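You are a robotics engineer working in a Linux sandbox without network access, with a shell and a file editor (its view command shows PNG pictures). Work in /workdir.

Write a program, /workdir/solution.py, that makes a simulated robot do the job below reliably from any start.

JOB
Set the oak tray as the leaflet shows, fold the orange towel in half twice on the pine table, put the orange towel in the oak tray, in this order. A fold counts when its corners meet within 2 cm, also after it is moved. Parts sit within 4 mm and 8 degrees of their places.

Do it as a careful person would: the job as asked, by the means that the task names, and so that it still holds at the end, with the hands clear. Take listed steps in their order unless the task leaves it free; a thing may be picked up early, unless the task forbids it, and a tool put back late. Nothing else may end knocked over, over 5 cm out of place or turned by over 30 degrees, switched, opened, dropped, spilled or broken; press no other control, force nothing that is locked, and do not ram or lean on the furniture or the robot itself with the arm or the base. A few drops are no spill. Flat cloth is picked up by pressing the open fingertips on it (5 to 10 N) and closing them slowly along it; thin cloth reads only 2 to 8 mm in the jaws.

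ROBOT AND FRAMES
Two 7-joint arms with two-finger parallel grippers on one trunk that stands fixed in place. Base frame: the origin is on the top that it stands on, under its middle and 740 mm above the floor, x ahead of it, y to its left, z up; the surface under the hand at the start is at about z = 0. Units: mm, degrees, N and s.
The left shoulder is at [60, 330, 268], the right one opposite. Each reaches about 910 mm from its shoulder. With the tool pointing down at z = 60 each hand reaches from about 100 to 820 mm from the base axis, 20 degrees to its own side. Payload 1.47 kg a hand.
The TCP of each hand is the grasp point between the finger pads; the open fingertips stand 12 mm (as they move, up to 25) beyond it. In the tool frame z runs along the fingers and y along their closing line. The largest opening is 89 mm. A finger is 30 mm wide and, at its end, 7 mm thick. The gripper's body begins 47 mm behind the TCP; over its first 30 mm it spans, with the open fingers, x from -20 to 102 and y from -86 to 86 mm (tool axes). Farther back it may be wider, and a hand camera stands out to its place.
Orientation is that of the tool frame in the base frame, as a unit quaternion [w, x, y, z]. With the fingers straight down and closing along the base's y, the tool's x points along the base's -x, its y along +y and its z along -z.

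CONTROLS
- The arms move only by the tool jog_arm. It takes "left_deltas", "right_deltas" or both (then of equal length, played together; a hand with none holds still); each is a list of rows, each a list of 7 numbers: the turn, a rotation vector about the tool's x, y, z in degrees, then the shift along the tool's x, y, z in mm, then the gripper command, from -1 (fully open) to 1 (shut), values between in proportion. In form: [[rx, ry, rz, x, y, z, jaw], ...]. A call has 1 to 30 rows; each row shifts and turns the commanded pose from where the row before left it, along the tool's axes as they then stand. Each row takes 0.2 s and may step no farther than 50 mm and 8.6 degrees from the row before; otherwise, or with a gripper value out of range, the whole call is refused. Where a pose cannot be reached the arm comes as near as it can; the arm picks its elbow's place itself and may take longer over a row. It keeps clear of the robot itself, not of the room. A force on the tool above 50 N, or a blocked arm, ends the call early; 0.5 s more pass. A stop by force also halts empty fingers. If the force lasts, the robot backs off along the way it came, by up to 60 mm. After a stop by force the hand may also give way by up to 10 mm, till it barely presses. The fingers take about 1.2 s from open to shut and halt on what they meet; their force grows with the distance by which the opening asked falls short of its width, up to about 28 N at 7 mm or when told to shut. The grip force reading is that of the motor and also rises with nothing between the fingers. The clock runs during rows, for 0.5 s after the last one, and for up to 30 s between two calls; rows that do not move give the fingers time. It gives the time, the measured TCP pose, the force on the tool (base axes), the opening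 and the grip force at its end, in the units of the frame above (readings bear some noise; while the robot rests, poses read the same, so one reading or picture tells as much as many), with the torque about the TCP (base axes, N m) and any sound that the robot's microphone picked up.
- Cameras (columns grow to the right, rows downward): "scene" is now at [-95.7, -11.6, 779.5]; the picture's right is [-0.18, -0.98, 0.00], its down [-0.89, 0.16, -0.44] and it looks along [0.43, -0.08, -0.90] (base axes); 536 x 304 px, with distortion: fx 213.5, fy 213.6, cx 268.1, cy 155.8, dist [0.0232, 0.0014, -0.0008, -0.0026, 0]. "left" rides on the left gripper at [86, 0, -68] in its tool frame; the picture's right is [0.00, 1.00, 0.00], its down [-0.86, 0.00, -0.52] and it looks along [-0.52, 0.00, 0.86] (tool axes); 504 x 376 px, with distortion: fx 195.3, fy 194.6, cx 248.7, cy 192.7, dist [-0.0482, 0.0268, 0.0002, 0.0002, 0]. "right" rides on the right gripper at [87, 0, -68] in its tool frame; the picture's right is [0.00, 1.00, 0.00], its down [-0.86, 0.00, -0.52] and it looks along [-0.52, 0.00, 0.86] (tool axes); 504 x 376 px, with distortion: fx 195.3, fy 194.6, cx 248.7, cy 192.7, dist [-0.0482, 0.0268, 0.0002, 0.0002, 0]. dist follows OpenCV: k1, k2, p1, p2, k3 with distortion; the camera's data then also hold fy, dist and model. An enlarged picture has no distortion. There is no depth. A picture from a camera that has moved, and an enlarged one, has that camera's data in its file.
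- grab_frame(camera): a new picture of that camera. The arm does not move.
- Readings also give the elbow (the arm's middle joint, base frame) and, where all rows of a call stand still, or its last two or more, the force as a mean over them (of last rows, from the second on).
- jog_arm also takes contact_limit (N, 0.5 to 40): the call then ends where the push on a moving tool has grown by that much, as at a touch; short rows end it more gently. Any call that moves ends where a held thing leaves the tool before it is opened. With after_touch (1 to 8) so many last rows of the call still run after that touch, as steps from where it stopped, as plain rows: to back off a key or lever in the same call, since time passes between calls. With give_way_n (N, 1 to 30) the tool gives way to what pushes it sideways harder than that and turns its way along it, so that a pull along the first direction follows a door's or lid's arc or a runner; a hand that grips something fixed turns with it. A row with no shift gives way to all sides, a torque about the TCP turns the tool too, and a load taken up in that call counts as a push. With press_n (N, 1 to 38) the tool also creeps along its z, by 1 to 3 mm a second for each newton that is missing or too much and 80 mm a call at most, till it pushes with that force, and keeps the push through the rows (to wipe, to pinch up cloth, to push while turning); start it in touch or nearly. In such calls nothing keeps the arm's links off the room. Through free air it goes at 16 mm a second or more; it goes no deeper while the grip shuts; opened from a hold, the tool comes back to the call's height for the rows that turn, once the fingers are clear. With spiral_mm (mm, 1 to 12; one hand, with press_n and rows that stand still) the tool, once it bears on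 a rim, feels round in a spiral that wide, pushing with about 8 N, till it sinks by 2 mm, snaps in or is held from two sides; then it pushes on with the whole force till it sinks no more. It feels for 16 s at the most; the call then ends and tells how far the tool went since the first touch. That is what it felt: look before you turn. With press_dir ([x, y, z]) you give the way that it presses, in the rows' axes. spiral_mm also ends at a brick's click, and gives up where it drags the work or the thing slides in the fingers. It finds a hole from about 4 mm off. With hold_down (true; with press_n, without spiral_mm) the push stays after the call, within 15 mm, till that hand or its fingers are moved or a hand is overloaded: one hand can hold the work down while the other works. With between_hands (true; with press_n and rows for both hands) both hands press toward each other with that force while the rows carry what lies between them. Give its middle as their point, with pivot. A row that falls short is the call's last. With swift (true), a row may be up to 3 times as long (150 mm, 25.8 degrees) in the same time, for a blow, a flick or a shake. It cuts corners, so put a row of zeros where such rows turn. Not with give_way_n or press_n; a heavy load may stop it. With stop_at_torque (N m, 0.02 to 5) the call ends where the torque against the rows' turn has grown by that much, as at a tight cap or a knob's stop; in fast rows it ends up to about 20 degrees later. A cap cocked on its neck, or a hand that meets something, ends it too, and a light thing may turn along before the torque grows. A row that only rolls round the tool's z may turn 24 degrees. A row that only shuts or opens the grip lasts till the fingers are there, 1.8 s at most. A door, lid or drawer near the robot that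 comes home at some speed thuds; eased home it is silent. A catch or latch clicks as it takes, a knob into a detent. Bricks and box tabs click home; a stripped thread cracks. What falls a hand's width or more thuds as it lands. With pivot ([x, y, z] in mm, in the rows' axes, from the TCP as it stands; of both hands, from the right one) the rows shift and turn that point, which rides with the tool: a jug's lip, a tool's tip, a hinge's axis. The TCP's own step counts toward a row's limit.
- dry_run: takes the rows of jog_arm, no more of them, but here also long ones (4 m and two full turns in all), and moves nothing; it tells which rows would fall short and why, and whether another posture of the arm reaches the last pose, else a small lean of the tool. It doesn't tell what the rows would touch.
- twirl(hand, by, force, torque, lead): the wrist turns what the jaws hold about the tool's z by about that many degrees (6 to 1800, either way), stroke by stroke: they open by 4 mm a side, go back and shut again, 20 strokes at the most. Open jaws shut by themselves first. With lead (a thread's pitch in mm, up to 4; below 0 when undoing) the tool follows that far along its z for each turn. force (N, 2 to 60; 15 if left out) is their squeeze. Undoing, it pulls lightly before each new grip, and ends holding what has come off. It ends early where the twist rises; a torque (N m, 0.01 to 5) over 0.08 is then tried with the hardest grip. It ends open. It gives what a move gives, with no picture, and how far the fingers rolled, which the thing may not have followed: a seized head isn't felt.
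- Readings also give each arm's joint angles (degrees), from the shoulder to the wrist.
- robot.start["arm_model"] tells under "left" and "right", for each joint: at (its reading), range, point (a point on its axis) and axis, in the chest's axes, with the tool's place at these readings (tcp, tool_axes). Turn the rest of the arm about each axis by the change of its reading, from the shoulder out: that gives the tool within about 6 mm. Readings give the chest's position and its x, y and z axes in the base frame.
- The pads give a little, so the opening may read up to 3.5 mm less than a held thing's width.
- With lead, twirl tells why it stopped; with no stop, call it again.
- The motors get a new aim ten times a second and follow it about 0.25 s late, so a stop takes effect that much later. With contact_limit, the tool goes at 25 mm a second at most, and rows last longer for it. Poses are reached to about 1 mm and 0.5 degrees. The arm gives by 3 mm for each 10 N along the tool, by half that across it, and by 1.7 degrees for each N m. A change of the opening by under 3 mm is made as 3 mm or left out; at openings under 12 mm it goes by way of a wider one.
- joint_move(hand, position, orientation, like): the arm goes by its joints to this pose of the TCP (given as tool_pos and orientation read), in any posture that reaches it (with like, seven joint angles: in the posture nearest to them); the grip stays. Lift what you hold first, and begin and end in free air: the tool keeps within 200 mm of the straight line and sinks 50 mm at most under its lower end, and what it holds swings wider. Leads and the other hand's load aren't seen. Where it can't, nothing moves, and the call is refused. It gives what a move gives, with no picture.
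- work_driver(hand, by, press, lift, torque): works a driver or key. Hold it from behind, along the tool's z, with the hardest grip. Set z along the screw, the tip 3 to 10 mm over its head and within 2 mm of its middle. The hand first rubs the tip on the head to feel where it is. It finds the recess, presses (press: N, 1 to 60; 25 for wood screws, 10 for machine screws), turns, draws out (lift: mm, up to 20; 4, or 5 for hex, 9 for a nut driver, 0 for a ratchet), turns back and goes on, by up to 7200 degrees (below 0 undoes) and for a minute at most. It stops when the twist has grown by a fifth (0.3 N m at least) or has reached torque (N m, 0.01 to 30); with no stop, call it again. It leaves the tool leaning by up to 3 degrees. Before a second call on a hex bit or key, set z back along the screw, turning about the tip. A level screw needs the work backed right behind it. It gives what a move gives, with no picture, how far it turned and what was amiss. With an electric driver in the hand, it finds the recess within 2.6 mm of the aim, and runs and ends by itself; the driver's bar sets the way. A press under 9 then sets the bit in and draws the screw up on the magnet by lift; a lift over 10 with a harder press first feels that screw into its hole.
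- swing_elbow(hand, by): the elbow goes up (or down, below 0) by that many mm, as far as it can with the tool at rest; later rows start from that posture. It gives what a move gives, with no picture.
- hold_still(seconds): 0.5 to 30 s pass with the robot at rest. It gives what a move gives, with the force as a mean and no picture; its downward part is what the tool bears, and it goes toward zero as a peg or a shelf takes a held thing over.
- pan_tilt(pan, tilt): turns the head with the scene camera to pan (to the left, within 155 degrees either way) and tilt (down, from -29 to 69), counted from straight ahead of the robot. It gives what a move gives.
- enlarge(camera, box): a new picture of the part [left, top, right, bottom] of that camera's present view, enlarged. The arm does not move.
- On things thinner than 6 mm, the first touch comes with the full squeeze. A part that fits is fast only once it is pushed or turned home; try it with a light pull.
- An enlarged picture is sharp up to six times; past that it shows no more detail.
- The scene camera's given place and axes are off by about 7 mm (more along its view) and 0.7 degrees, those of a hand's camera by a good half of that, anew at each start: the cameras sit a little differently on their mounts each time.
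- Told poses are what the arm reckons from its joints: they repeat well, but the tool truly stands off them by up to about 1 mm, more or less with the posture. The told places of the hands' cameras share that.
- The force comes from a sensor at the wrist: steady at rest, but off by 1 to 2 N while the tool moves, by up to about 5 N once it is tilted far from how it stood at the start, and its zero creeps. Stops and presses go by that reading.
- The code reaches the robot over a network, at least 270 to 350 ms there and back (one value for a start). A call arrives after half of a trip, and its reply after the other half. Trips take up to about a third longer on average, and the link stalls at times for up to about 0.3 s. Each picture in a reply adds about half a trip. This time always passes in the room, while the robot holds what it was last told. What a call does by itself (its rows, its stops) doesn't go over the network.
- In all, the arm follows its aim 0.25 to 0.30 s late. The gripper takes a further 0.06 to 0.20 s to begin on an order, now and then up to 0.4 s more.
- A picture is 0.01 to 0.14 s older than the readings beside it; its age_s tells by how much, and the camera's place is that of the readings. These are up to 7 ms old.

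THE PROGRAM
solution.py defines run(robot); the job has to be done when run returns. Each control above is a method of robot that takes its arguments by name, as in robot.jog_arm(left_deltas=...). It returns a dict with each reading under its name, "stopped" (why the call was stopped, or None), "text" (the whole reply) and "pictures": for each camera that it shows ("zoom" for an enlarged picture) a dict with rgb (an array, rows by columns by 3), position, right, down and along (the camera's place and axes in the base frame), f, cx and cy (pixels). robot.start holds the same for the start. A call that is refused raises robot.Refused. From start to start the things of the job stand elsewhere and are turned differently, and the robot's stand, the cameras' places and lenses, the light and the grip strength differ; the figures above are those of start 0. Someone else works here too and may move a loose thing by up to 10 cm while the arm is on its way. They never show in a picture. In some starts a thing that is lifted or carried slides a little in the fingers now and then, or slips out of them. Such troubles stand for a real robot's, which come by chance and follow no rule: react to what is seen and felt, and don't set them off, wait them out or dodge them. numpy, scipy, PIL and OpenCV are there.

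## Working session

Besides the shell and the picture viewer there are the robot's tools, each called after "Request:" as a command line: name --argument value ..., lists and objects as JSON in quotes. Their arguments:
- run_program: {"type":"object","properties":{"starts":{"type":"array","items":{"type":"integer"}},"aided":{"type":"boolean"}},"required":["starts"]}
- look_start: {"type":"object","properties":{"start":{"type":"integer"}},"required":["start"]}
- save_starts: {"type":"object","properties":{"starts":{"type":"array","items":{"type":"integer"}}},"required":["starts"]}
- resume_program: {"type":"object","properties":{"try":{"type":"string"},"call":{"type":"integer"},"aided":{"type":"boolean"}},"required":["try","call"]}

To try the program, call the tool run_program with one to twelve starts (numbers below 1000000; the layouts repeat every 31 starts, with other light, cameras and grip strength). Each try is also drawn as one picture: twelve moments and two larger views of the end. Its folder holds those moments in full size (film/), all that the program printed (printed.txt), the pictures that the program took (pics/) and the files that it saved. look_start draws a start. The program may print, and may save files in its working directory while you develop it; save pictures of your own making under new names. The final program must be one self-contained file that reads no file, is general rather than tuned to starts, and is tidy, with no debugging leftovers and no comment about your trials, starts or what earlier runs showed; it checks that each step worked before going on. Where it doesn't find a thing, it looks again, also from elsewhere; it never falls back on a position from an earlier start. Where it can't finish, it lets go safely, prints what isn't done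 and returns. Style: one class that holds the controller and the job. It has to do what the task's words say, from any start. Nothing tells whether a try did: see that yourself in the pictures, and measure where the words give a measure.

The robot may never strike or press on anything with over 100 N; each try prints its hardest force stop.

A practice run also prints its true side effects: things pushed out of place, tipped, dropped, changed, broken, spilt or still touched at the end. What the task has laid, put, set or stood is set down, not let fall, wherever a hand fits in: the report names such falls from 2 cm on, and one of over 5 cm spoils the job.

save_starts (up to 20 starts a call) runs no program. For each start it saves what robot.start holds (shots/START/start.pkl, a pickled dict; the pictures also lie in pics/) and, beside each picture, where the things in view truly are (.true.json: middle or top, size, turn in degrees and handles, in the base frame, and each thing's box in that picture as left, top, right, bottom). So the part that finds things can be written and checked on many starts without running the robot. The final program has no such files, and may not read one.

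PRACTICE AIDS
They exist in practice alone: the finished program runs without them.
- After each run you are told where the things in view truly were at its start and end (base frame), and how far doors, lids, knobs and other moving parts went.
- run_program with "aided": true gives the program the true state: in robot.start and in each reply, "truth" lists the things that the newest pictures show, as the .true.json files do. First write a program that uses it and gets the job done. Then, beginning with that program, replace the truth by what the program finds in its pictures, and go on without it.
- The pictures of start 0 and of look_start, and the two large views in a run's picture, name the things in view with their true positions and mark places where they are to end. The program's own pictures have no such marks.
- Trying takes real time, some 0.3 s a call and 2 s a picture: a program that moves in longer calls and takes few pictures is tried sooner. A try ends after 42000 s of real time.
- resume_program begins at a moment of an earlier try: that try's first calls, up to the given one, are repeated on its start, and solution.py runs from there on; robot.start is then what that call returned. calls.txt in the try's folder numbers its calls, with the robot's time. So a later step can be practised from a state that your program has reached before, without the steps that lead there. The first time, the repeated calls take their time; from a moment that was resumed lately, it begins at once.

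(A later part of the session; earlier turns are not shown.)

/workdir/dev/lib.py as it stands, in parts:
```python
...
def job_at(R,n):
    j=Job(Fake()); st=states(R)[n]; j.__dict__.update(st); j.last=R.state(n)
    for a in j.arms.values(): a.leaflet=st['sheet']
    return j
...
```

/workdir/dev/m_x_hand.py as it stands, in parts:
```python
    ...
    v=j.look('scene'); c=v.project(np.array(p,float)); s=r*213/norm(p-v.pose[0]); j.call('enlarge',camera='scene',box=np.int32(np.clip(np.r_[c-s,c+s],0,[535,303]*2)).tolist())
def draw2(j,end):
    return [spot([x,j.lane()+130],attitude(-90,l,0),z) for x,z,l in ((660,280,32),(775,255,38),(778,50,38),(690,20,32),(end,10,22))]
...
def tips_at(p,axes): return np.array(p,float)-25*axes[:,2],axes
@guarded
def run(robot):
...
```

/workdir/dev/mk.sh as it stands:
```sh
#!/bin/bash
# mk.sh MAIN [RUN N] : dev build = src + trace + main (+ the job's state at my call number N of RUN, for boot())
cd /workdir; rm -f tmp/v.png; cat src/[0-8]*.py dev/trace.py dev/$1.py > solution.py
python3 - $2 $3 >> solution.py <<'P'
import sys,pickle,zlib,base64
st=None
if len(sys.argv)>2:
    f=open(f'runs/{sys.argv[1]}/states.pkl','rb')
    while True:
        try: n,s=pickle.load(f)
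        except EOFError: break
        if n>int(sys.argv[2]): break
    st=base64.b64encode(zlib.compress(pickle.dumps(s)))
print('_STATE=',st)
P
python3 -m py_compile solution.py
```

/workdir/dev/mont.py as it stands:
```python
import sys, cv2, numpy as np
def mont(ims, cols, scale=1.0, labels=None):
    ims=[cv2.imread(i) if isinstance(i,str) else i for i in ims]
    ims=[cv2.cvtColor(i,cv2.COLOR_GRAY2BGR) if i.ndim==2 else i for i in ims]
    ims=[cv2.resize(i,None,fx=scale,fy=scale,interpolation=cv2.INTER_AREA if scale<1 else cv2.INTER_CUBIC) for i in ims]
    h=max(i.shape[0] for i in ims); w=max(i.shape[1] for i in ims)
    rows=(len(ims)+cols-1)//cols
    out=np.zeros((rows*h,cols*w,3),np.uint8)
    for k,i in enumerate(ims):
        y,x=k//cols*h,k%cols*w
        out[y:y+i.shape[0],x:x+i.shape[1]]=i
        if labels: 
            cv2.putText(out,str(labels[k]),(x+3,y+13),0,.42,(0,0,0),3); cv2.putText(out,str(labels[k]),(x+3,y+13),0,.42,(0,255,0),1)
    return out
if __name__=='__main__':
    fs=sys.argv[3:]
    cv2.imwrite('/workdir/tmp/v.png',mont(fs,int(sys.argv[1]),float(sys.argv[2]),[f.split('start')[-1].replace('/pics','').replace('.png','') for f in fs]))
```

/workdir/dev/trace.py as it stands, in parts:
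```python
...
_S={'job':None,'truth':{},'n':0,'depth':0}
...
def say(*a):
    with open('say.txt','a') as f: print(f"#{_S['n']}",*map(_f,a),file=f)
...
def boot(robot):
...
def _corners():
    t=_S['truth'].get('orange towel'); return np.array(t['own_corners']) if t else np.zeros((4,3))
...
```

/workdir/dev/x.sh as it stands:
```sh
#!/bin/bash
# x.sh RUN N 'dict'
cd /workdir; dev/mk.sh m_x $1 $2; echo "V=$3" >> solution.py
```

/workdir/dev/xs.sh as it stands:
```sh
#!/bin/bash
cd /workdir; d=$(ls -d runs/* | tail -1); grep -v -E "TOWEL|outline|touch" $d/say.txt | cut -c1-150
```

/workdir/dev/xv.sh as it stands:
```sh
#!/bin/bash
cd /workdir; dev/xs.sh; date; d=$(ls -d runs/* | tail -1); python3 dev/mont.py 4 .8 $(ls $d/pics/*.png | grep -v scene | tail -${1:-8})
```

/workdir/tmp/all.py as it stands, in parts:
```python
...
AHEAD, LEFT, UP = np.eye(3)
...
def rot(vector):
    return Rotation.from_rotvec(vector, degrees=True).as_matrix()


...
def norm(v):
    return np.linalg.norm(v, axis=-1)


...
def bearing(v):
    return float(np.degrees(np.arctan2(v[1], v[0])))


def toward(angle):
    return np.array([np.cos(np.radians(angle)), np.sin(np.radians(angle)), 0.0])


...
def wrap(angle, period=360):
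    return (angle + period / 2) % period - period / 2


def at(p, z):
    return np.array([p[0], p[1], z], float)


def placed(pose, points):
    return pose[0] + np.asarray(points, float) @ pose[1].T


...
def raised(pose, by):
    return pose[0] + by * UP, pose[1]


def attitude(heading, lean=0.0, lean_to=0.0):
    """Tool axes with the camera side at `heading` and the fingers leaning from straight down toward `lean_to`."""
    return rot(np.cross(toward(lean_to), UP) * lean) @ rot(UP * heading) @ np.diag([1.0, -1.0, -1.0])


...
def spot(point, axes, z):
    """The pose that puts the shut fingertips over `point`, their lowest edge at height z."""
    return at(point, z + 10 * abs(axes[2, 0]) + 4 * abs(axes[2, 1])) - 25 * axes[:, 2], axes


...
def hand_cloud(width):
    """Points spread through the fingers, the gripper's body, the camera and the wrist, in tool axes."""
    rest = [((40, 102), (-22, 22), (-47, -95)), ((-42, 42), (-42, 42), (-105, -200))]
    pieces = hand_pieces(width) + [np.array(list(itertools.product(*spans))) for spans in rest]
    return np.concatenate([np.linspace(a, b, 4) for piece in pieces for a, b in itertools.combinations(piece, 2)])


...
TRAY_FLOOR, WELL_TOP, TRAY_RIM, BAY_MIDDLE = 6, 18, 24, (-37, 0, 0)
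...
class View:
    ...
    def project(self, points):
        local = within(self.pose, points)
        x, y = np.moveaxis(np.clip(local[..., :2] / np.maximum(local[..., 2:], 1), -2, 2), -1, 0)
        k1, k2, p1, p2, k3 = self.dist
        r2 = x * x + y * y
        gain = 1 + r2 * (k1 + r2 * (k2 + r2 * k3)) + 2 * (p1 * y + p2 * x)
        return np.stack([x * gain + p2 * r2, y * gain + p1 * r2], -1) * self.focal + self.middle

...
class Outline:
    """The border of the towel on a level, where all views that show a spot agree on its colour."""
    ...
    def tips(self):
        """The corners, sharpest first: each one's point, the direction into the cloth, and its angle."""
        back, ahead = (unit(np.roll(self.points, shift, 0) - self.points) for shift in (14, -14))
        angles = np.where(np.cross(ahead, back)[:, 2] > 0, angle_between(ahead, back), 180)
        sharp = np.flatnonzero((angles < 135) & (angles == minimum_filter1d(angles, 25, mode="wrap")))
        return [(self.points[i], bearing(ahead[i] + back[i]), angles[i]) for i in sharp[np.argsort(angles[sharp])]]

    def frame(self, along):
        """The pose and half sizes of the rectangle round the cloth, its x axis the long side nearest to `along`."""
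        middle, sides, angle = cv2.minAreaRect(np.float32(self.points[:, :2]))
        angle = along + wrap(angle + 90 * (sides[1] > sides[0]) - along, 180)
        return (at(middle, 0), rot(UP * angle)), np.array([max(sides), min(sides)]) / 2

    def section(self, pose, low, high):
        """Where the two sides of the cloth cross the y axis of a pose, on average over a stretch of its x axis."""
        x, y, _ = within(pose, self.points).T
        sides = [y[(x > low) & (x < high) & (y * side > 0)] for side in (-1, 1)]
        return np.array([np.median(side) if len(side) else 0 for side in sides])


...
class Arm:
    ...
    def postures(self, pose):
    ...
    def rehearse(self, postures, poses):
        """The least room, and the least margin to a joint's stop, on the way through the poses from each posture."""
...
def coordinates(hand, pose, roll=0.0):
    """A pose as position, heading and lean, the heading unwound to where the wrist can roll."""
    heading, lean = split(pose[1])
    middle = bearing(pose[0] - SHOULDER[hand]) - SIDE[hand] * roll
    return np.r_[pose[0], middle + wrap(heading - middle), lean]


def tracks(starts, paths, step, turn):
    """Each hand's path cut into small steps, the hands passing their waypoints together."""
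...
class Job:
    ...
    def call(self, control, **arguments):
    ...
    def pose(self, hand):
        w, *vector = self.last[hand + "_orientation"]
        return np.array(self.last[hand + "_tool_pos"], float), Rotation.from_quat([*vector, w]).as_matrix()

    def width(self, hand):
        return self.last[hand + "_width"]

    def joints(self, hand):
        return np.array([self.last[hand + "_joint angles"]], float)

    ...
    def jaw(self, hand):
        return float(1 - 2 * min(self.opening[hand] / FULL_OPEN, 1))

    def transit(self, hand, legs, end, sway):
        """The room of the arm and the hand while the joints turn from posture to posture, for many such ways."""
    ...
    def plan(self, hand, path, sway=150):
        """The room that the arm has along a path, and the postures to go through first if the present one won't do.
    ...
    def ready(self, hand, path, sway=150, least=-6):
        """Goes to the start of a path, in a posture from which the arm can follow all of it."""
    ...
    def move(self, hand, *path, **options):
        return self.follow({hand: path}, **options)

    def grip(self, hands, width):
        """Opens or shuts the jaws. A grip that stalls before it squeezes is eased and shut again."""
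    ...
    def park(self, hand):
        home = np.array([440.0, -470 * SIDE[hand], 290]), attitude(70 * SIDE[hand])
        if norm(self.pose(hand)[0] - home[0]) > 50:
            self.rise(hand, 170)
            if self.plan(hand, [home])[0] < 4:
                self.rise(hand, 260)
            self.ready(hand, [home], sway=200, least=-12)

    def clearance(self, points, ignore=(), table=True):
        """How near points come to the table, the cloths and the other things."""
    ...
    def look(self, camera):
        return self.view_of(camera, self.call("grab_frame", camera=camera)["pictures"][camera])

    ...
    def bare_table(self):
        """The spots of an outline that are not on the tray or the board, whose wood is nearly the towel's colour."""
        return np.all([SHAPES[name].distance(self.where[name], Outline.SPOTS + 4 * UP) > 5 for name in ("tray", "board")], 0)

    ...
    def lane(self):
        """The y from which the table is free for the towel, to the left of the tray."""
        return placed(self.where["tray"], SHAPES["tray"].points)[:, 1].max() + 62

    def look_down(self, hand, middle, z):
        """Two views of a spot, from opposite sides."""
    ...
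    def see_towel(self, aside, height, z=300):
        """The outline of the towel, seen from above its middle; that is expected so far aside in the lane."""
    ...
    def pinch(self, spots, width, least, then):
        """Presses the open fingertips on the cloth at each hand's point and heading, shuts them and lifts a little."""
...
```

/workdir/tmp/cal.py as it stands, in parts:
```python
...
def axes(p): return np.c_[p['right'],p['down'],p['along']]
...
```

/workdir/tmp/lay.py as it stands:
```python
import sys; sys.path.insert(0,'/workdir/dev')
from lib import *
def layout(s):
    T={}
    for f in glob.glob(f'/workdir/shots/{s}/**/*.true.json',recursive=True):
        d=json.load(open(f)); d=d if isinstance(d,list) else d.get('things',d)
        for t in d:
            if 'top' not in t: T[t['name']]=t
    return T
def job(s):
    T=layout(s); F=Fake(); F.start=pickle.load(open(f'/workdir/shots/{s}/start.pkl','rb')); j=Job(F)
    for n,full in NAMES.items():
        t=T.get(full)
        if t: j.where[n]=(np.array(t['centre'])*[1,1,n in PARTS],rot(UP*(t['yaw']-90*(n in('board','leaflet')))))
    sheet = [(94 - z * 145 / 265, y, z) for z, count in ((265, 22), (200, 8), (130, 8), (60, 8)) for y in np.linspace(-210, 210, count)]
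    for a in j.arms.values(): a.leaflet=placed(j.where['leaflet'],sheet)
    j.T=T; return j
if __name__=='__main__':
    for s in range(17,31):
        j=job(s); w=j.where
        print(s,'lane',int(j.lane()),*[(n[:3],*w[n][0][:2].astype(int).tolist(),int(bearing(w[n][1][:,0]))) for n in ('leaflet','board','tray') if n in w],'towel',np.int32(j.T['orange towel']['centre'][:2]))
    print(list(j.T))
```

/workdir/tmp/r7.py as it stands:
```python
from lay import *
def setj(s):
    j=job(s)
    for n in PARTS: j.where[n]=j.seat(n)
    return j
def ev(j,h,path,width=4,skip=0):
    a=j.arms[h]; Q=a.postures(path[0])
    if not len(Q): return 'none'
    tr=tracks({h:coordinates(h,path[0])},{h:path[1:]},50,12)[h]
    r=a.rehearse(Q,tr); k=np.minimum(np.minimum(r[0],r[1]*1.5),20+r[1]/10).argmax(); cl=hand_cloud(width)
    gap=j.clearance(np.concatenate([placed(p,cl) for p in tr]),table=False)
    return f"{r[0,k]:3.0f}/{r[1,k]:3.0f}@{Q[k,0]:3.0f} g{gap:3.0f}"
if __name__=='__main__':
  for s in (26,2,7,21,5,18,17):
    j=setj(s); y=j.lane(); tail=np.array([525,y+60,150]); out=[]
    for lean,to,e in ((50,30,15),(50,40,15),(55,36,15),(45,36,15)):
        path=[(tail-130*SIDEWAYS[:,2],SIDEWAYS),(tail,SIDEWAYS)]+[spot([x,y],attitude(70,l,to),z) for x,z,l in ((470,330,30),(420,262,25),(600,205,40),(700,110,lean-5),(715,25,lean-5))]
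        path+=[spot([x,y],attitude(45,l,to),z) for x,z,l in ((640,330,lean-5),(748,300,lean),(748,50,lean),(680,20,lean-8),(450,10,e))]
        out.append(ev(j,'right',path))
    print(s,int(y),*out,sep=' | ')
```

```bash
cd /workdir
cat > dev/m_x.py <<'E'
_S['max']=6
def rel(j,tag,cam='scene'):
    if cam: j.look(cam)
    k=_corners()[_S['order']]; say('RESULT',tag,int(max(norm(a-b) for a in k for b in k)),int(max(norm((a-b)[:2]) for a in k for b in k)),(k-k.mean(0)).round().astype(int),k.mean(0).astype(int))
def zoom(j,p,r=170):
    v=j.look('scene'); c=v.project(np.array(p,float)); s=r*213/norm(p-v.pose[0]); j.call('enlarge',camera='scene',box=np.int32(np.clip(np.r_[c-s,c+s],0,[535,303]*2)).tolist())
def draw2(j,end):
    return [spot([x,j.lane()+V['Y']+d],attitude(-90,l,0),z) for x,d,z,l in ((660,40,280,32),(775,25,255,40),(778,15,50,40),(690,5,20,32),(end,0,10,22))]
def jaws(along,lean,rise): return rot(UP*along)@rot(LEFT*-rise)@attitude(0,lean,90)
def tips_at(p,axes): return np.array(p,float)-25*axes[:,2],axes
def ways(j,P):
    G=jaws(*V['G']); B=placed(j.where['tray'],BAY_MIDDLE)*[1,1,0]; al=wrap(bearing(j.where['tray'][1][:,1])+45,180)-45; E=B+rot(UP*al)@[88,-35,0]; d=toward(al-18)
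    way=[tips_at(P+d,G) for d in ([0,-V['e'],90],[0,-V['e'],V['z']],[0,0,V['z']])]
    A=lambda t,al:attitude(al+70*t,40+25*t,al+90-20*t)
    carry=[tips_at(P+[-25,0,80],A(.3,0)),tips_at(P+[-110,10,190],A(.75,0)),tips_at(P+[-190,10,310],A(1,0))]
    lay=[tips_at(E-s*d+z*UP,A(t,al)) for s,z,t in ((235,310,1),(235,240,1),(165,190,.85),(70,112,.5),(20,55,.2),(0,26,0))]
    return way,carry,lay
@guarded
def run(robot):
    j=boot(robot); y=j.lane(); o=j.see_towel(195,8); k=_corners(); _S['order']=sorted(range(4),key=lambda i:(k[i,1]>k[:,1].mean(),k[i,2]*(1 if k[i,1]<k[:,1].mean() else -1)))
    frame,(length,breadth)=o.frame(90); across=frame[0],frame[1]@rot(UP*-90)
    mid=o.section(across,-.8*breadth,.8*breadth).mean(); far=-o.section(frame,-30,30)[0]
    point=placed(across,[far-V['d'],mid,10]); path=draw2(j,V['end'])
    j.pinch({'left':(point,bearing(across[1][:,0]))},V['W'],6,{'left':path})
    j.move('left',raised(j.pose('left'),170),*path,step=25)
    j.grip(['left'],40); p,a=j.pose('left'); j.move('left',(p-50*a[:,2]-8*AHEAD,a),(at(p,170),a),step=25)
    o=Outline(j.look_down('left',np.array([620,y+60,0]),200),12,j.bare_table()); rel(j,'fold2',0)
    tip=min(o.tips(),key=lambda t:norm(t[0]-[720,y,0]))[0]; frame,(length,b)=o.frame(0)
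    nose=placed(frame,[-length-4,0,0]); a=attitude(0)
    for out in (V['out']-25,V['out']):
        by=out-tip[0]; say('tip',tip)
        path=[spot(nose+d*AHEAD,a,z) for d,z in ((-20,90),(-20,-3),(by,-3),(by-15,0),(by-15,150))]; nose=nose+by*AHEAD
        j.opening['left']=70; j.ready('left',path); j.move('left',path[1],step=25); j.move('left',*path[2:4],step=6); j.move('left',path[4])
        o=Outline(j.look_down('left',np.array([630,y+60,0]),200),10,j.bare_table()); rel(j,'pushed',0); j.cloth=o.inside; tip=min(o.tips(),key=lambda t:norm(t[0]-[760,y,0]))[0]
    j.park('left'); say('tip',tip)
    way,carry,lay=ways(j,np.array([V['x'],_corners().mean(0)[1]+V['e'],0])); G=way[0][1]
    j.opening['right']=V['w']; j.ready('right',way+carry,least=-10); say('gap',j.clearance(placed(way[1],hand_cloud(V['w'])),table=False))
    j.move('right',*way[1:],contact_limit=6); j.look('right')
    j.call('jog_arm',right_deltas=[[0,0,0,*((10-V['z'])/7*UP@G).tolist(),float(x)] for x in np.linspace(j.jaw('right'),1,7)]); j.grip(['right'],0); j.look('right'); rel(j,'gripped',0)
    if j.width('right')<5: return
    j.move('right',*carry,step=25); rel(j,'hang'); zoom(j,j.pose('right')[0]-100*UP)
    j.ready('right',lay,sway=60,least=-10); j.move('right',lay[1],step=20); zoom(j,j.pose('right')[0]-80*UP)
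    j.move('right',*lay[2:],step=20); rel(j,'laid'); zoom(j,j.pose('right')[0]-80*AHEAD)
    j.grip(['right'],30); p,a=j.pose('right'); j.move('right',(p+[18,-20,18],a),(p+[25,-50,150],a),step=15)
    W=j.look_down('right',placed(j.where['tray'],BAY_MIDDLE),200); Outline(W,22,norm(Outline.SPOTS-j.where['tray'][0])<260,.72); rel(j,'end',0)
E
cat > tmp/r32.py <<'E'
from r7 import *
V=dict(x=765,e=32,z=-6,w=76,G=(0,45,10),Y=35)
s=open('dev/m_x.py').read(); exec(s[s.index('def draw2'):s.index('@guarded')])
for s in (26,0,2,7,5,17,1,3,22,29):
    j=setj(s); y=j.lane(); way,carry,lay=ways(j,np.array([765,min(y+25,60),0]))
    print(s,int(y),ev(j,'left',draw2(j,545),10),ev(j,'right',way,76),ev(j,'right',way+carry),ev(j,'right',lay,30),ev(j,'right',way+carry+lay),sep=' | ')
E
python3 tmp/r32.py
```

```text
26 | -73 |  90/ -1@160 g 31 |  22/ 16@152 g 24 |  22/ 16@152 g 24 |  52/ 34@ 60 g  9 |  25/ 15@153 g 18
0 | -46 |  90/  4@155 g 32 |  20/ 13@155 g 17 |  20/ 13@155 g 17 |  45/ 21@ 31 g  9 |  20/ 13@155 g 17
2 | -16 | 107/ 10@148 g 24 |  14/ 10@158 g 16 |  14/ 10@158 g 16 |  27/ 26@ 70 g  9 |  13/  9@158 g 16
7 | 12 | 106/ 15@143 g 26 |  14/  4@162 g 28 |  14/  4@162 g 28 |  37/ 20@ 72 g  9 |  14/  4@162 g 18
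5 | 55 |  77/ 21@134 g 25 |  15/ -1@166 g 22 |  15/ -1@166 g 22 |  61/ 23@ 82 g  9 |  15/ -1@166 g 18
17 | 79 |  42/ 25@130 g 25 |  15/ -1@166 g 24 |  15/ -1@166 g 24 |  81/ 25@ 86 g  9 |  15/ -1@166 g 18
1 | 3 |  90/ 13@144 g 49 |  14/  6@161 g 29 |  14/  6@161 g 29 |  57/ 13@139 g-13 |  14/  6@161 g-14
3 | -43 | 107/  5@154 g 32 |  19/ 13@155 g  1 |  19/ 13@155 g  1 |  26/  7@147 g-13 |  14/ 10@155 g-14
22 | 41 |  51/ 19@137 g 49 |  15/ -1@166 g 27 |  15/ -1@166 g 27 |  72/ 24@ 93 g-13 |  15/ -1@166 g-14
29 | 40 |  54/ 19@137 g 27 |  15/ -1@166 g 33 |  15/ -1@166 g 33 |  73/-13@158 g  9 |  13/ -7@167 g 18
```

```bash
cd /workdir; dev/x.sh 043_start2 429 "dict(d=20,W=70,end=545,out=768,x=765,e=32,z=-6,w=76,G=(0,45,8),Y=50)"
```

```text
(no output)
```

Request:
resume_program --try "043_start2" --call 429 --aided true

```text
start 2: the program ran to its end; ended at 1065 s after 40 calls; force stops 0; side effects: none; picture: runs/064_start2/film.png
truly, at the start (base frame, mm): oak tray middle [577.0, -214.0, 12.0], turned 90.0 degrees; teal miniature middle [405.0, -7.0, 36.0], turned -28.0 degrees; pink miniature middle [334.0, 48.0, 44.0], turned -136.0 degrees; yellow miniature middle [345.0, -65.0, 44.0], turned 90.0 degrees; stoneware crock middle [345.0, -130.0, 31.0], turned 90.0 degrees; wide cork middle [345.0, -200.0, 19.0], turned 90.0 degrees; china dish middle [312.0, -352.0, 20.0], turned -139.0 degrees; olive soap tablet middle [329.0, -261.0, 19.0], turned 117.0 degrees; orange towel middle [642.0, 143.0, 20.0], its own corners [[635.0, 215.0, 3.0], [526.0, 124.0, 15.0], [714.0, 82.0, 3.0], [720.0, 192.0, 3.0]], 31% lying open; pine table top [340.0, -110.0, 0.0], turned -90.0 degrees; oak tray top [577.0, -252.0, 6.0], turned 90.0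 degrees; oak tray leaflet middle [172.0, -58.0, 133.0], turned 91.0 degrees; toiletries board middle [345.0, -150.0, 4.0], turned 90.0 degrees
truly, at the end (base frame, mm): oak tray middle [577.0, -214.0, 12.0], turned 90.0 degrees; teal miniature middle [549.0, -123.0, 42.0], turned -29.0 degrees; pink miniature middle [364.0, 26.0, 44.0], turned -140.0 degrees; yellow miniature middle [367.0, -87.0, 44.0], turned 86.0 degrees; stoneware crock middle [363.0, -153.0, 31.0], turned 86.0 degrees; wide cork middle [359.0, -222.0, 19.0], turned 86.0 degrees; china dish middle [315.0, -372.0, 20.0], turned -143.0 degrees; olive soap tablet middle [339.0, -282.0, 19.0], turned 113.0 degrees; orange towel middle [647.0, 63.0, 12.0], its own corners [[723.0, 2.0, 14.0], [752.0, -1.0, -2.0], [698.0, -39.0, 3.0], [722.0, -11.0, 19.0]], 29% lying open; pine table top [340.0, -110.0, 0.0], turned -90.0 degrees; oak tray top [577.0, -252.0, 6.0], turned 90.0 degrees; yellow t-shirt middle [606.0, -542.0, 31.0], its own corners (two of the hem, then the upper outer ends) [[574.0, -553.0, 9.0], [600.0, -560.0, 1.0], [664.0, -628.0, 1.0], [579.0, -442.0, 2.0]], the middle of its top edge [649.0, -525.0, 2.0], 22% lying open; toiletries board middle [362.0, -173.0, 4.0], turned 86.0 degrees
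```

```bash
cd /workdir; dev/xv.sh 8
```

```text
#12 grip [l,8.3,27.7]
#21 RESULT fold2 66 66 [[30,9,-7],[-28,-25,-7],[-2,1,9],[0,14,4]] [706,-13,9]
#21 tip [733,6.9,.00]
#25 TIGHT left 4.5 ([638,61,200] y67 t180)
#29 RESULT pushed 66 66 [[28,11,-8],[-27,-27,-6],[-1,1,10],[-1,14,5]] [718,-11,9]
#29 tip [745,10.3,.00]
#34 TIGHT left 4.5 ([638,61,200] y67 t180)
#39 RESULT pushed 66 66 [[28,11,-10],[-26,-27,-6],[-2,1,10],[-1,14,6]] [723,-12,8]
#40 tip [748,9.5,.00]
#40 TIGHT right -17.5 ([763,-29.9,108] y-0 t134)
#40 SETBACK the right arm has no room for that
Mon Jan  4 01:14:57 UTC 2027
```

View /workdir/tmp/v.png

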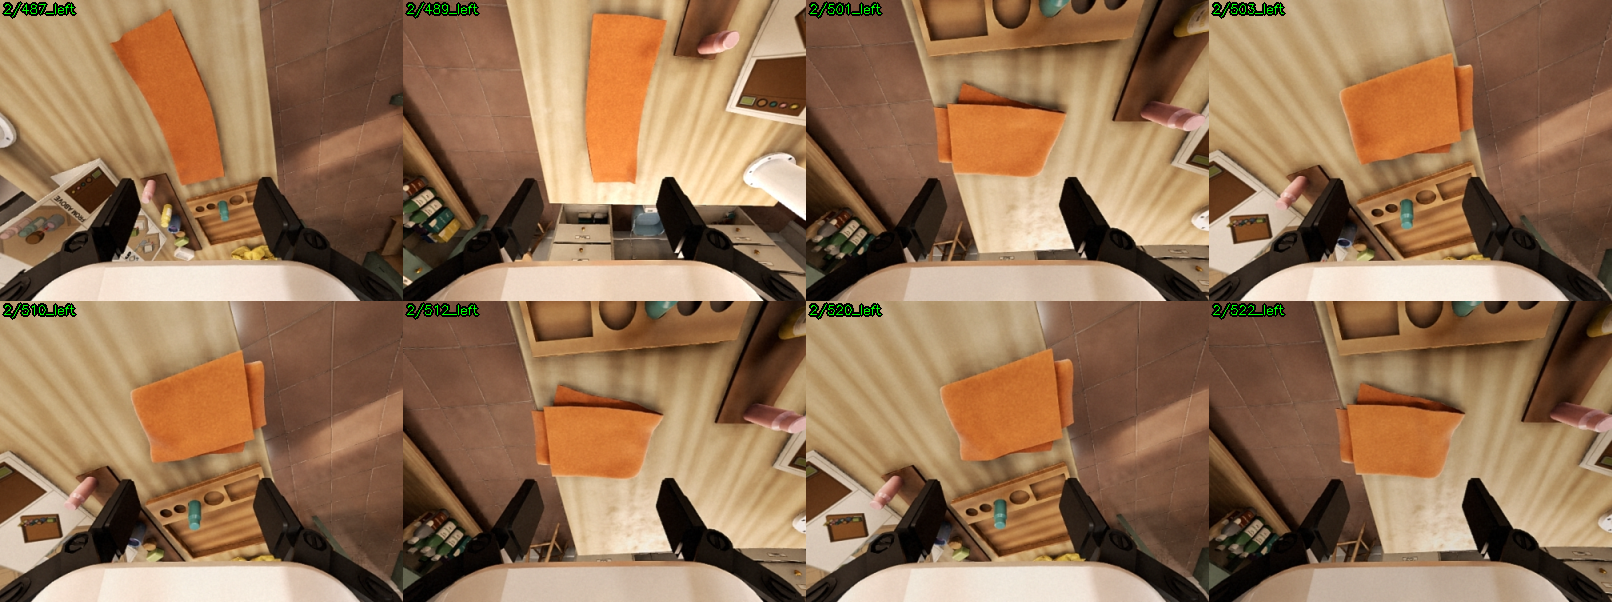

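```bash
cd /workdir; cat > tmp/r33.py <<'E'
from r7 import *
V=dict(x=765,e=32,z=-6,w=76,G=(0,45,8),Y=35)
s=open('dev/m_x.py').read(); exec(s[s.index('def draw2'):s.index('@guarded')])
R=Run('064_start2'); j=job_at(R,40); print(j.joints('right'),j.pose('right')[0],j.where['leaflet'][0])
way,carry,lay=ways(j,np.array([765,20,0])); a=j.arms['right']
print(ev(j,'right',way),ev(j,'right',way+carry),j.plan('right',way+carry))
Q=a.postures(way[0]); r=a.rehearse(Q,tracks({'right':coordinates('right',way[0])},{'right':way[1:]+carry},50,12)['right'])
print(np.c_[Q,r.T,j.transit('right',np.linspace(j.joints('right'),Q,5),way[0],150)][Q[:,0]>125].astype(int))
E
python3 tmp/r33.py
```

```text
[[ 78.6 -64.9 -59.9 116.1 -53.3 102.9 -44.4]] [ 440.4 -470.1  289.8] [ 292.5 -121.3    0. ]
-17/  5@161 g  3 -17/  5@161 g  2 (np.float64(-17.4050159522967), array([[120. , -79.1, -73.7,  86.2, -56. ,  81.2, -10. ],
       [161.3, -93.3, -87.6,  56.3, -58.6,  59.5,  24.3]]))
[[ 161  -95  -83   55  -63   61   25  -20    5   28]
 [ 161  -94  -84   56  -61   60   25  -18    5   28]
 [ 161  -96  -80   55  -66   62   25  -22    5   27]
 [ 161  -96  -81   55  -65   62   25  -21    5   27]
 [ 161  -91  -91   56  -54   57   23  -20    5   29]
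 [ 161  -91  -90   56  -55   58   23  -20    5   29]
 [ 161  -93  -87   56  -58   59   24  -17    5   29]
 [ 161  -86  -99   57  -43   53   20  -28    5   31]
 [ 161  -87  -98   57  -45   54   20  -27    5   30]
 [ 161  -89  -94   56  -50   56   22  -23    5   30]
 [ 161  -87  -97   57  -46   54   21  -26    5   30]
 [ 161  -88  -95   57  -49   55   22  -24    5   30]
 [ 161  -89  -93   56  -51   56   22  -23    5   30]
 [ 161  -84 -102   57  -40   52   19  -30    4   31]
 [ 161  -83 -104   57  -37   52   18  -31    4   31]
 [ 161  -85 -100   57  -42   53   20  -28    5   31]
 [ 162  -82 -107   58  -34   51   17  -33    4   32]
 [ 163  -78 -114   58  -24   49   13  -35    3   33]
 [ 163  -79 -111   58  -28   49   14  -35    3   32]
 [ 162  -80 -110   58  -29   50   15  -34    3   32]
 [ 163  -78 -113   58  -25   49   13  -35    3   33]
 [ 164  -75 -118   59  -18   47   10  -36    2   33]
 [ 165  -74 -120   59  -16   47    9  -35    1   33]
 [ 163  -77 -114   58  -23   48   13  -36    3   33]
 [ 164  -75 -117   59  -19   48   11  -36    2   33]
 [ 165  -73 -121   59  -14   47    8  -35    1   34]
 [ 167  -71 -126   59   -6   46    5  -32    0   34]
 [ 167  -71 -126   59   -7   46    6  -33    0   34]
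 [ 168  -70 -128   59   -5   46    4  -32    0   34]
 [ 166  -72 -124   59  -10   47    7  -34    0   34]
 [ 169  -69 -131   59    0   46    2  -29   -1   34]
 [ 168  -69 -129   59   -3   46    3  -31    0   34]
 [ 171  -67 -136   59    5   46    0  -26   -3   32]
 [ 171  -66 -136   59    6   46    0  -25   -3   31]
 [ 170  -68 -133   59    1   46    1  -28   -2   34]
 [ 170  -67 -133   59    2   46    1  -27   -2   34]
 [ 174  -64 -142   59   13   47   -3  -20   -5   25]
 [ 174  -64 -143   59   14   47   -3  -20   -5   24]
 [ 174  -65 -141   59   12   47   -3  -21   -5   25]]
```

```bash
cd /workdir; grep -H -E "search (leaflet|board|tray)" runs/0{38,39,40,41,42,43}_*/say.txt | grep -E "#2[0-9] " | awk -F'err' '{split($2,a,/[\[\],]/); if (a[2]^2+a[3]^2>150) print}' | cut -c6-140; grep -l "search leaflet" runs/0{38,39,40,41,42,43}_*/say.txt | wc -l; cat src/1_vision.py
```

```text
043_start2/say.txt:#24 search leaflet .17 ([292,-121,.00] y0 t0) err [120,-63] -.92 0
043_start2/say.txt:#24 search board .20 ([339,-359,.00] y-0 t0) err [-6.4,-209] -.12 0
46


# ---------------------------------------------------------------- the things of the job

class Shape:
    """A rigid thing: convex pieces, its colour as a streak in chroma, the ways it can lie, and rims of hollows."""

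    def __init__(self, pieces, colour, stances, rims=(), round_=False, hollow=True):
        self.pieces, self.points = pieces, np.concatenate(pieces)
        self.colour, self.rims, self.round = colour, rims, round_
        self.stances, self.hollow = stances, hollow

    def rest_height(self, axes):
        return -(self.points @ axes[2]).min()

    def distance(self, pose, points):
        """How far points are from the thing's bounding cylinder or box; below zero inside."""
        low, high = self.points.min(0), self.points.max(0)
        local = within(pose, points) - (low + high) / 2
        beyond = abs(local) - (high - low) / 2
        if self.round:
            beyond = np.stack([norm(local[..., :2]) - high[0], beyond[..., 2]], -1)
        return norm(np.maximum(beyond, 0)) + np.minimum(beyond.max(-1), 0)

    def outline(self, pose, eye, count):
        """Points on the visible edges, their outward normals across the line of sight, and which are rims."""
        look = unit(pose[0] - eye)
        across = np.linalg.svd(look[None])[2][1:]

        def flat(points):
            return np.float32((points - eye) @ across.T / ((points - eye) @ look)[:, None])

        pieces = [placed(pose, piece) for piece in self.pieces]
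        hulls = [piece[cv2.convexHull(flat(piece), returnPoints=False)[:, 0]] for piece in pieces]
        loops = hulls + [placed(pose, rim) for rim in self.rims if look @ pose[1][:, 2] < -0.2]
        lengths = [norm(np.roll(loop, 1, 0) - loop).sum() for loop in loops]
        found = []
        for i, loop in enumerate(loops):
            points, tangents = along_loop(loop, max(8, round(count * lengths[i] / sum(lengths))))
            normals = unit(np.cross(tangents, points - eye))
            normals *= np.sign((normals * (points - points.mean(0))).sum())
            for point, normal, q in zip(points, normals, flat(points).tolist()):
                if i >= len(hulls) or all(cv2.pointPolygonTest(flat(h), q, False) < 0 for h in hulls if h is not loop):
                    found.append((point, normal, i >= len(hulls)))
        return [np.array(column) for column in zip(*found)]


def stack(*rings):
    return np.concatenate([ring(*r) for r in rings])


def box(*spans):
    return np.array(list(itertools.product(*spans)), float)


def turned(step, span=360, tipped=(0, 0, 0)):
    return [rot(UP * yaw) @ rot(tipped) for yaw in range(0, span, step)]


def bottle(colour):
    body, cap = stack((-36, 13), (-34, 14.5), (16.5, 14.5), (22, 9.5)), stack((23, 11.2), (34.5, 11.2), (36, 9.5))
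    return Shape([body, cap], colour, turned(360) + turned(20, tipped=90 * LEFT), round_=True)


WELLS = {"yellow": (92, 107, 15.7), "pink": (92, 68, 15.7), "teal": (92, 29, 15.7), "crock": (92, -20, 24),
         "dish": (92, -92.5, 28, 39, 0.1)}
TRAY_FLOOR, WELL_TOP, TRAY_RIM, BAY_MIDDLE = 6, 18, 24, (-37, 0, 0)
WHITE = [(-0.01, -0.02), (0.05, 0.08), 0.05]
SHAPES = {
    "yellow": bottle([(0.03, 0.5), (0.2, 1.0), 0.06]),
    "pink": bottle([(0.12, -0.02), (0.42, 0.06), 0.07]),
    "teal": bottle([(-0.3, 0.02), (-0.7, 0.05), 0.09]),
    "crock": Shape([stack((-23, 21), (-13, 22.5), (12, 22.5), (23, 20))], [(-0.15, -0.18), (0.25, -0.4), 0.09],
                   turned(360) + turned(30, tipped=90 * LEFT), [ring(22, 15.5)], round_=True),
    "cork": Shape([stack((-2.5, 19), (8, 19), (10.5, 17)), stack((-10.5, 14), (-2.5, 15))],
                  [(0.15, 0.38), (0.35, 0.66), 0.05], turned(360), [ring(9, 18.2)], round_=True, hollow=False),
    "dish": Shape([stack((-12, 25.5, 36, 7.5), (11, 27, 38, 8), (12, 26, 37, 7))], WHITE, turned(12, 180),
                  [ring(12, 23, 34, 3)]),
    "soap": Shape([stack((-11, 14, 25, 3), (-6, 17, 28, 6.5), (6, 17, 28, 6.5), (11, 14, 25, 3))],
                  [(-0.03, 0.3), (-0.06, 0.7), 0.05], turned(15, 180) + turned(15, 180, 90 * LEFT)),
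    "tray": Shape([box((-135, 53), (-140, 140), (0, TRAY_RIM)), box((53, 135), (-140, 140), (0, WELL_TOP))],
                  [(0.18, 0.33), (0.36, 0.52), 0.07], turned(3),
                  [ring(WELL_TOP, *well[2:]) + at(well, 0) for well in WELLS.values()]
                  + [np.array([(x, y * side, z) for side in (1, -1)
                               for x, y, z in ((53, 131, WELL_TOP), (53, 131, TRAY_RIM), (-126, 131, TRAY_RIM))[::side]])]),
    "board": Shape([box((-42.5, 42.5), (-220, 220), (0, 8))], [(0.22, 0.2), (0.42, 0.42), 0.05], turned(2, 180)),
    "leaflet": Shape([np.r_[box([94], (-210, 210), [2]), box([-51], (-210, 210), [265])]], WHITE,
                     [rot(UP * yaw) for yaw in range(-12, 13, 2)]),
}
PITCH = 4
GRID = np.stack(np.meshgrid(np.arange(100, 780, PITCH), np.arange(-660, 600, PITCH), 0.0, indexing="ij"), -1)[:, :, 0]
PARTS = ("yellow", "pink", "teal", "crock", "cork", "dish", "soap")
BRIGHT_PARTS = ("yellow", "pink", "teal", "crock", "soap")


# ---------------------------------------------------------------- vision

class View:
    """A picture with its camera, corrected by the camera's offset on its mount."""

    def __init__(self, picture, mount, hidden=()):
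        self.told = np.array(picture["position"]), np.c_[picture["right"], picture["down"], picture["along"]]
        self.focal = np.array([picture["f"], picture.get("fy", picture["f"])])
        self.middle = np.array([picture["cx"], picture["cy"]])
        self.dist = np.array(picture.get("dist", np.zeros(5)), float)
        self.rgb = np.ascontiguousarray(picture["rgb"])
        self.lab = cv2.cvtColor(cv2.GaussianBlur(np.float32(self.rgb) / 255, (0, 0), 0.6), cv2.COLOR_RGB2Lab)
        self.lab[..., 0] *= 0.7
        self.chroma = -np.diff(np.log(np.float32(self.rgb) + 8))
        self.likenesses = {}
        self.remount(mount)
        self.clear = np.ones(self.rgb.shape[:2], np.uint8)
        for piece in hidden:
            self.hide(piece)

    def remount(self, mount):
        self.pose = compose(self.told, (mount[:3], rot(mount[3:])))

    def hide(self, piece):
        """Marks what a convex piece covers as not seen."""
        piece = piece[within(self.pose, piece)[:, 2] > 5]
        if len(piece) > 2:
            hull = cv2.convexHull(np.int32(self.project(piece)))
            cv2.fillConvexPoly(self.clear, hull, 0)
            cv2.polylines(self.clear, [hull], True, 0, int(self.focal[0] / 20))

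    def project(self, points):
        local = within(self.pose, points)
        x, y = np.moveaxis(np.clip(local[..., :2] / np.maximum(local[..., 2:], 1), -2, 2), -1, 0)
        k1, k2, p1, p2, k3 = self.dist
        r2 = x * x + y * y
        gain = 1 + r2 * (k1 + r2 * (k2 + r2 * k3)) + 2 * (p1 * y + p2 * x)
        return np.stack([x * gain + p2 * r2, y * gain + p1 * r2], -1) * self.focal + self.middle

    def sight(self, pixels):
        """Unit lines of sight in the camera's axes."""
        matrix = np.r_[np.c_[np.diag(self.focal), self.middle], [UP]]
        flat = cv2.undistortPoints(np.float64(pixels).reshape(-1, 1, 2), matrix, self.dist)[:, 0]
        return unit(np.c_[flat, np.ones(len(flat))])

    def likeness(self, colour):
        key = str(colour)
        if key not in self.likenesses:
            offset, streak = self.chroma - np.float32(colour[0]), np.float32(colour[1]) - np.float32(colour[0])
            off = norm(offset - np.clip(offset @ streak / (streak @ streak), 0, 1)[..., None] * streak)
            self.likenesses[key] = np.float32(1 / (1 + (off / colour[2] / 1.3) ** 4))
        return self.likenesses[key]

    def redness(self):
        """Red over green, allowing for the way the camera bleaches bright colours."""
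        red, green, _ = cv2.split(cv2.GaussianBlur(np.float32(self.rgb), (0, 0), 0.6))
        return np.log((red + 20) / (green + 20)) / (1 - (red / 310) ** 2)


def sample(image, pixels):
    return cv2.remap(image, np.float32(pixels), None, cv2.INTER_LINEAR)


def calibrate(views):
    """The mount offset of a hand camera that makes matched features of its views agree."""
    sift = cv2.SIFT_create(1500, contrastThreshold=0.015, enable_precise_upscale=True)
    features, pairs = [], []
    for view in views:
        keys, codes = sift.detectAndCompute(cv2.cvtColor(view.rgb, cv2.COLOR_RGB2GRAY), view.clear)
        features.append((view.told, view.sight([key.pt for key in keys]), codes))
    for (first, a, a_codes), (second, b, b_codes) in itertools.combinations(features, 2):
        good = [m for m, n in cv2.BFMatcher().knnMatch(a_codes, b_codes, k=2) if m.distance < 0.8 * n.distance]
        if good and norm(first[0] - second[0]) > 40:
            pairs.append((first, second, a[[m.queryIdx for m in good]], b[[m.trainIdx for m in good]]))

    def misses(mount):
        out, turn = [], rot(mount[3:])
        for first, second, a, b in pairs:
            a, b = a @ (first[1] @ turn).T, b @ (second[1] @ turn).T
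            base = placed(first, mount[:3]) - placed(second, mount[:3])
            out.append((np.cross(base, a) * b).sum(1) / np.hypot(norm(np.cross(base, a)), norm(np.cross(base, b))))
        return np.concatenate(out) * views[0].focal[0]

    mount = np.zeros(6)
    for gate, scale in ((10, 2), (3, 0.5), (1.2, 0.3)):
        kept = abs(misses(mount)) < gate
        mount = least_squares(lambda m: np.r_[misses(m)[kept], m[:3] / 13, m[3:] / 1.3], mount,
                              loss="cauchy", f_scale=scale).x
    return mount


def agreement(shape, views, pose, shifts, turns, slack, count):
    """How well the shape's edges match the views, from 0 to 1, for each of many small changes of a pose."""
    total, weight = 0, 0
    for view in views:
        points, normals, rim = shape.outline(pose, view.pose[0], count)
        outward = view.project(points + normals) - view.project(points)
        pixels = view.project(pose[0] + shifts[:, None] + (points - pose[0]) @ turns.transpose(0, 2, 1))
        inner, outer = pixels - max(slack, 2.5) * outward, pixels + max(slack, 2.5) * outward
        step = sample(view.lab, pixels + slack * outward) - sample(view.lab, pixels - slack * outward)
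        like = view.likeness(shape.colour)
        inside, outside = sample(like, inner), sample(like, outer)
        contrast = np.where(rim, np.maximum(step[..., 0] * (1 if shape.hollow else -1), 0), norm(step))
        colour = np.where(rim, 0.3 + 0.7 * outside, (0.3 + 0.7 * inside) * (1 - 0.6 * outside))
        seen = sample(view.clear, inner) & sample(view.clear, outer)
        total = total + (seen * colour * contrast / (contrast + 6)).mean(1)
        weight = weight + seen.mean(1)
    return total / np.maximum(weight, (0.7 if shape.points.max() < 50 else 0.3) * min(len(views), 3))


def refine(shape, views, pose, shift, turn, frame=np.eye(3), rounds=12):
    """Anneals a pose within the given spreads along and about the axes of `frame`; gives its score and itself."""
    random, count = np.random.default_rng(0), 90 + 30 * len(shape.rims)
    for scale in np.geomspace(1, 0.1, rounds):
        steps = random.normal(size=(160, 6)) * scale * np.r_[shift, turn]
        shifts, turns = steps[:, :3] @ frame.T, steps[:, 3:] @ frame.T
        if shape.round:
            turns -= np.outer(turns @ pose[1][:, 2], pose[1][:, 2])
        scores = agreement(shape, views, pose, shifts, rot(turns), max(0.7, scale * max(shift)), count)
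        best = np.argsort(-scores)[:8]
        pose = pose[0] + shifts[best].mean(0), rot(turns[best].mean(0)) @ pose[1]
    return agreement(shape, views, pose, np.zeros((1, 3)), np.eye(3)[None], 1.5, count)[0], pose


def settle(name, views, pose, spread):
    """Refines a pose that may be about `spread` mm off; gives its score and itself."""
    shape = SHAPES[name]
    if name not in PARTS:
        return refine(shape, views, pose, [spread, spread, 3 * (name == "tray")], [0, 0, spread / 3])
    lying = abs(pose[1][2, 2]) < 0.5
    level = rot(swing(pose[1][:, 2], at(pose[1][:, 2], 0) if lying else UP)) @ pose[1]
    flat = refine(shape, views, (pose[0], level), [spread] * 3, [0, 0, 2 * spread])
    tilted = refine(shape, views, flat[1], [2] * 3, [8] * 3)
    return tilted if tilted[0] > flat[0] + 0.04 else flat


def colour_vote(colour, views, points):
    """The share of the views that show the colour at each point."""
    pixels = [view.project(points) for view in views]
    seen = [sample(view.clear, px) for view, px in zip(views, pixels)]
    likes = [sample(view.likeness(colour), px) for view, px in zip(views, pixels)]
    return np.float32((np.array(likes) * seen).sum(0) / (np.sum(seen, 0) + 0.5))


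def blur(image, spread):
    return cv2.GaussianBlur(image, (0, 0), spread)


def expanse(colour, views):
    """The spots of the grid in or beside a patch of the colour that is larger than any of the parts."""
    _, labels, stats, _ = cv2.connectedComponentsWithStats(np.uint8(colour_vote(colour, views, GRID + 20 * UP) > 0.45))
    return cv2.dilate(np.uint8((stats[labels, cv2.CC_STAT_AREA] * PITCH ** 2 > 9000) & (labels > 0)), None, iterations=4)


def part_guesses(shape, views):
    """For each way a small part can lie: the height of its middle, and how much each spot looks like a blob of it."""
    votes = {}
    for axes in shape.stances:
        height = round(shape.rest_height(axes) + 5)
        if height not in votes:
            vote = colour_vote(shape.colour, views, GRID + height * UP)
            votes[height] = blur(vote, 2) - 0.7 * blur(vote, 8)
        yield axes, height, votes[height]


def edge_guesses(shape, views):
    """For each turn of a large thing: how well its low edges line up with those seen, at each spot."""
    points, normals, _ = shape.outline((np.zeros(3), np.eye(3)), 1e4 * UP, 500)
    points, normals = points[points[:, 2] < 30], normals[points[:, 2] < 30]
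    edges, seen = 0, 0.5
    for view in views:
        pixels = view.project(GRID + np.median(points[:, 2]) * UP)
        clear = cv2.erode(sample(view.clear, pixels), None)
        dx, dy = np.gradient(sample(blur(view.lab, 1), pixels), axis=(0, 1))
        doubled = ((dx + 1j * dy) ** 2).sum(-1)
        edges, seen = edges + clear * doubled / (abs(doubled) + 6), seen + clear
    for axes in shape.stances:
        template = np.zeros((131, 131), complex)
        cells = np.int32(np.round(points @ axes[:2].T / PITCH)) + 65
        np.add.at(template, tuple(cells.T), (normals @ axes[:2].T @ [1, 1j]) ** 2)
        yield axes, 0, correlate(edges / seen, template, "same").real


def search(name, views, allowed):
    """The best match of a thing among the allowed spots of the grid: its score and pose."""
    shape, small = SHAPES[name], name in PARTS
    too_large = expanse(shape.colour, views) * (name in BRIGHT_PARTS)
    guesses, found = [], []
    for axes, height, vote in (part_guesses if small else edge_guesses)(shape, views):
        vote = (vote * (1 - 0.7 * too_large))[allowed]
        best = np.argsort(-vote)[:400 if small else 60]
        guesses.append((vote[best[0]], GRID[allowed][best] + height * UP, axes))

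    def merit(score, pose):
        afloat = abs(pose[0][2] - shape.rest_height(pose[1]) - 25) > 33
        return score - 0.2 * afloat - 0.2 * too_large.flat[norm(GRID - at(pose[0], 0)).argmin()]

    for _, spots, axes in sorted(guesses, key=lambda guess: -guess[0])[:24]:
        while len(spots):
            near = norm(spots - spots[0]) < 60
            scores = agreement(shape, views, (spots[0], axes), spots[near] - spots[0], np.eye(3)[None], 3,
                               32 if small else 100)
            pose = spots[near][scores.argmax()], axes
            found.append((merit(scores.max(), pose), pose))
            spots = spots[~near]
    shortlist = []
    for _, pose in sorted(found, key=lambda match: -match[0]):
        if len(shortlist) < 6 and sum(norm(pose[0] - listed[0]) < 40 for listed in shortlist) < (2 if small else 3):
            shortlist.append(pose)
    best = max((settle(name, views, pose, 4) for pose in shortlist), key=lambda match: merit(*match))
    return merit(*best), best[1]


def locate(name, views, expected, allowed):
    """The match of a thing at its expected pose, unless there is a clearly better one nearby."""
    score, pose = settle(name, views, expected, 4)
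    if score < 0.55:
        nearby = search(name, views, allowed & (norm(GRID - at(expected[0], 0)) < 110))
        if nearby[0] > score + 0.08 * (score > 0.3):
            return nearby
    return score, pose


def fit_wells(view, pose, wells, height_free):
    """The tray's pose that lays the rims of these wells on the steps in brightness of one view."""
    loops = [along_loop(ring(WELL_TOP, *well[2:]) + at(well, 0), 3 * round(well[2])) for well in wells]
    points, tangents = map(np.concatenate, zip(*loops))
    normals, spread = np.cross(tangents, UP), np.array([3, 3, 3 * height_free, 0.5])
    random, best, middle = np.random.default_rng(0), np.zeros(4), points.mean(0)
    for scale in np.geomspace(1, 0.06, 16):
        trials = best + random.normal(size=(300, 4)) * scale * spread
        sides = [view.project(placed(pose, (points - middle + side * max(0.8, 2 * scale) * normals)
                                     @ rot(np.outer(-trials[:, 3], UP)) + middle + trials[:, None, :3])) for side in (1, -1)]
        step = sample(view.lab, sides[0])[..., 0] - sample(view.lab, sides[1])[..., 0]
        scores = (sample(view.clear, sides[0]) * sample(view.clear, sides[1]) * step / (abs(step) + 8)).sum(1)
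        best = trials[np.argsort(-scores)[:12]].mean(0)
    turn = rot(UP * best[3])
    return compose(pose, (best[:3] + middle - turn @ middle, turn))
```

```bash
cd /workdir; head -12 runs/043_start2/say.txt | cut -c1-120
python3 - <<'E'
s=open('dev/m_x.py').read()
s=s.replace("j=boot(robot); y=j.lane();","j=boot(robot); mend(j); y=j.lane();")
s=s.replace("@guarded","""def mend(j):
    if j.where['leaflet'][0][0]>250:
        j.where['leaflet']=np.array([172.,-58,0]),np.eye(3); j.where['board']=np.array([362.,-173,0]),rot(UP*-4)
        for a in j.arms.values(): a.leaflet=a.leaflet+[-120,63,0]
@guarded""")
open('dev/m_x.py','w').write(s)
E
dev/x.sh 043_start2 429 "dict(d=14,W=60,end=545,out=768,x=765,e=32,z=-6,w=76,G=(0,45,8),Y=55)"
```

```text
#24 calib [.46,5.2,-4.2,.32,.33,.37]
#24 calib [2.4,-2.4,2.6,-.11,.09,-.53]
#24 search leaflet .17 ([292,-121,.00] y0 t0) err [120,-63] -.92 0
#24 search tray .51 ([576,-215,.30] y90 t0) err [-1.1,-.70] .03 0
#24 search board .20 ([339,-359,.00] y-0 t0) err [-6.4,-209] -.12 0
#24 search yellow .18 ([213,119,28.3] y20 t90) err [-132,184,-15.7]  0
#24 search pink .19 ([315,-347,26.6] y140 t90) err [-19.1,-395,-17.4]  0
#24 search teal .38 ([405,-7.3,36] y0 t0) err [-.40,-.30,.50]  0
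#24 search crock .15 ([338,-614,30] y-180 t90) err [-6.5,-484,-.60]  0
#24 search cork .16 ([482,-144,7.0] y0 t0) err [137,56,-12.0]  0
#24 search dish .26 ([311,-352,21.2] y41 t0) err [-.60,.20,1.2] .34 0
#24 search soap .36 ([626,-557,28.2] y4 t30) err [297,-296,9.2] -22.6 0
```

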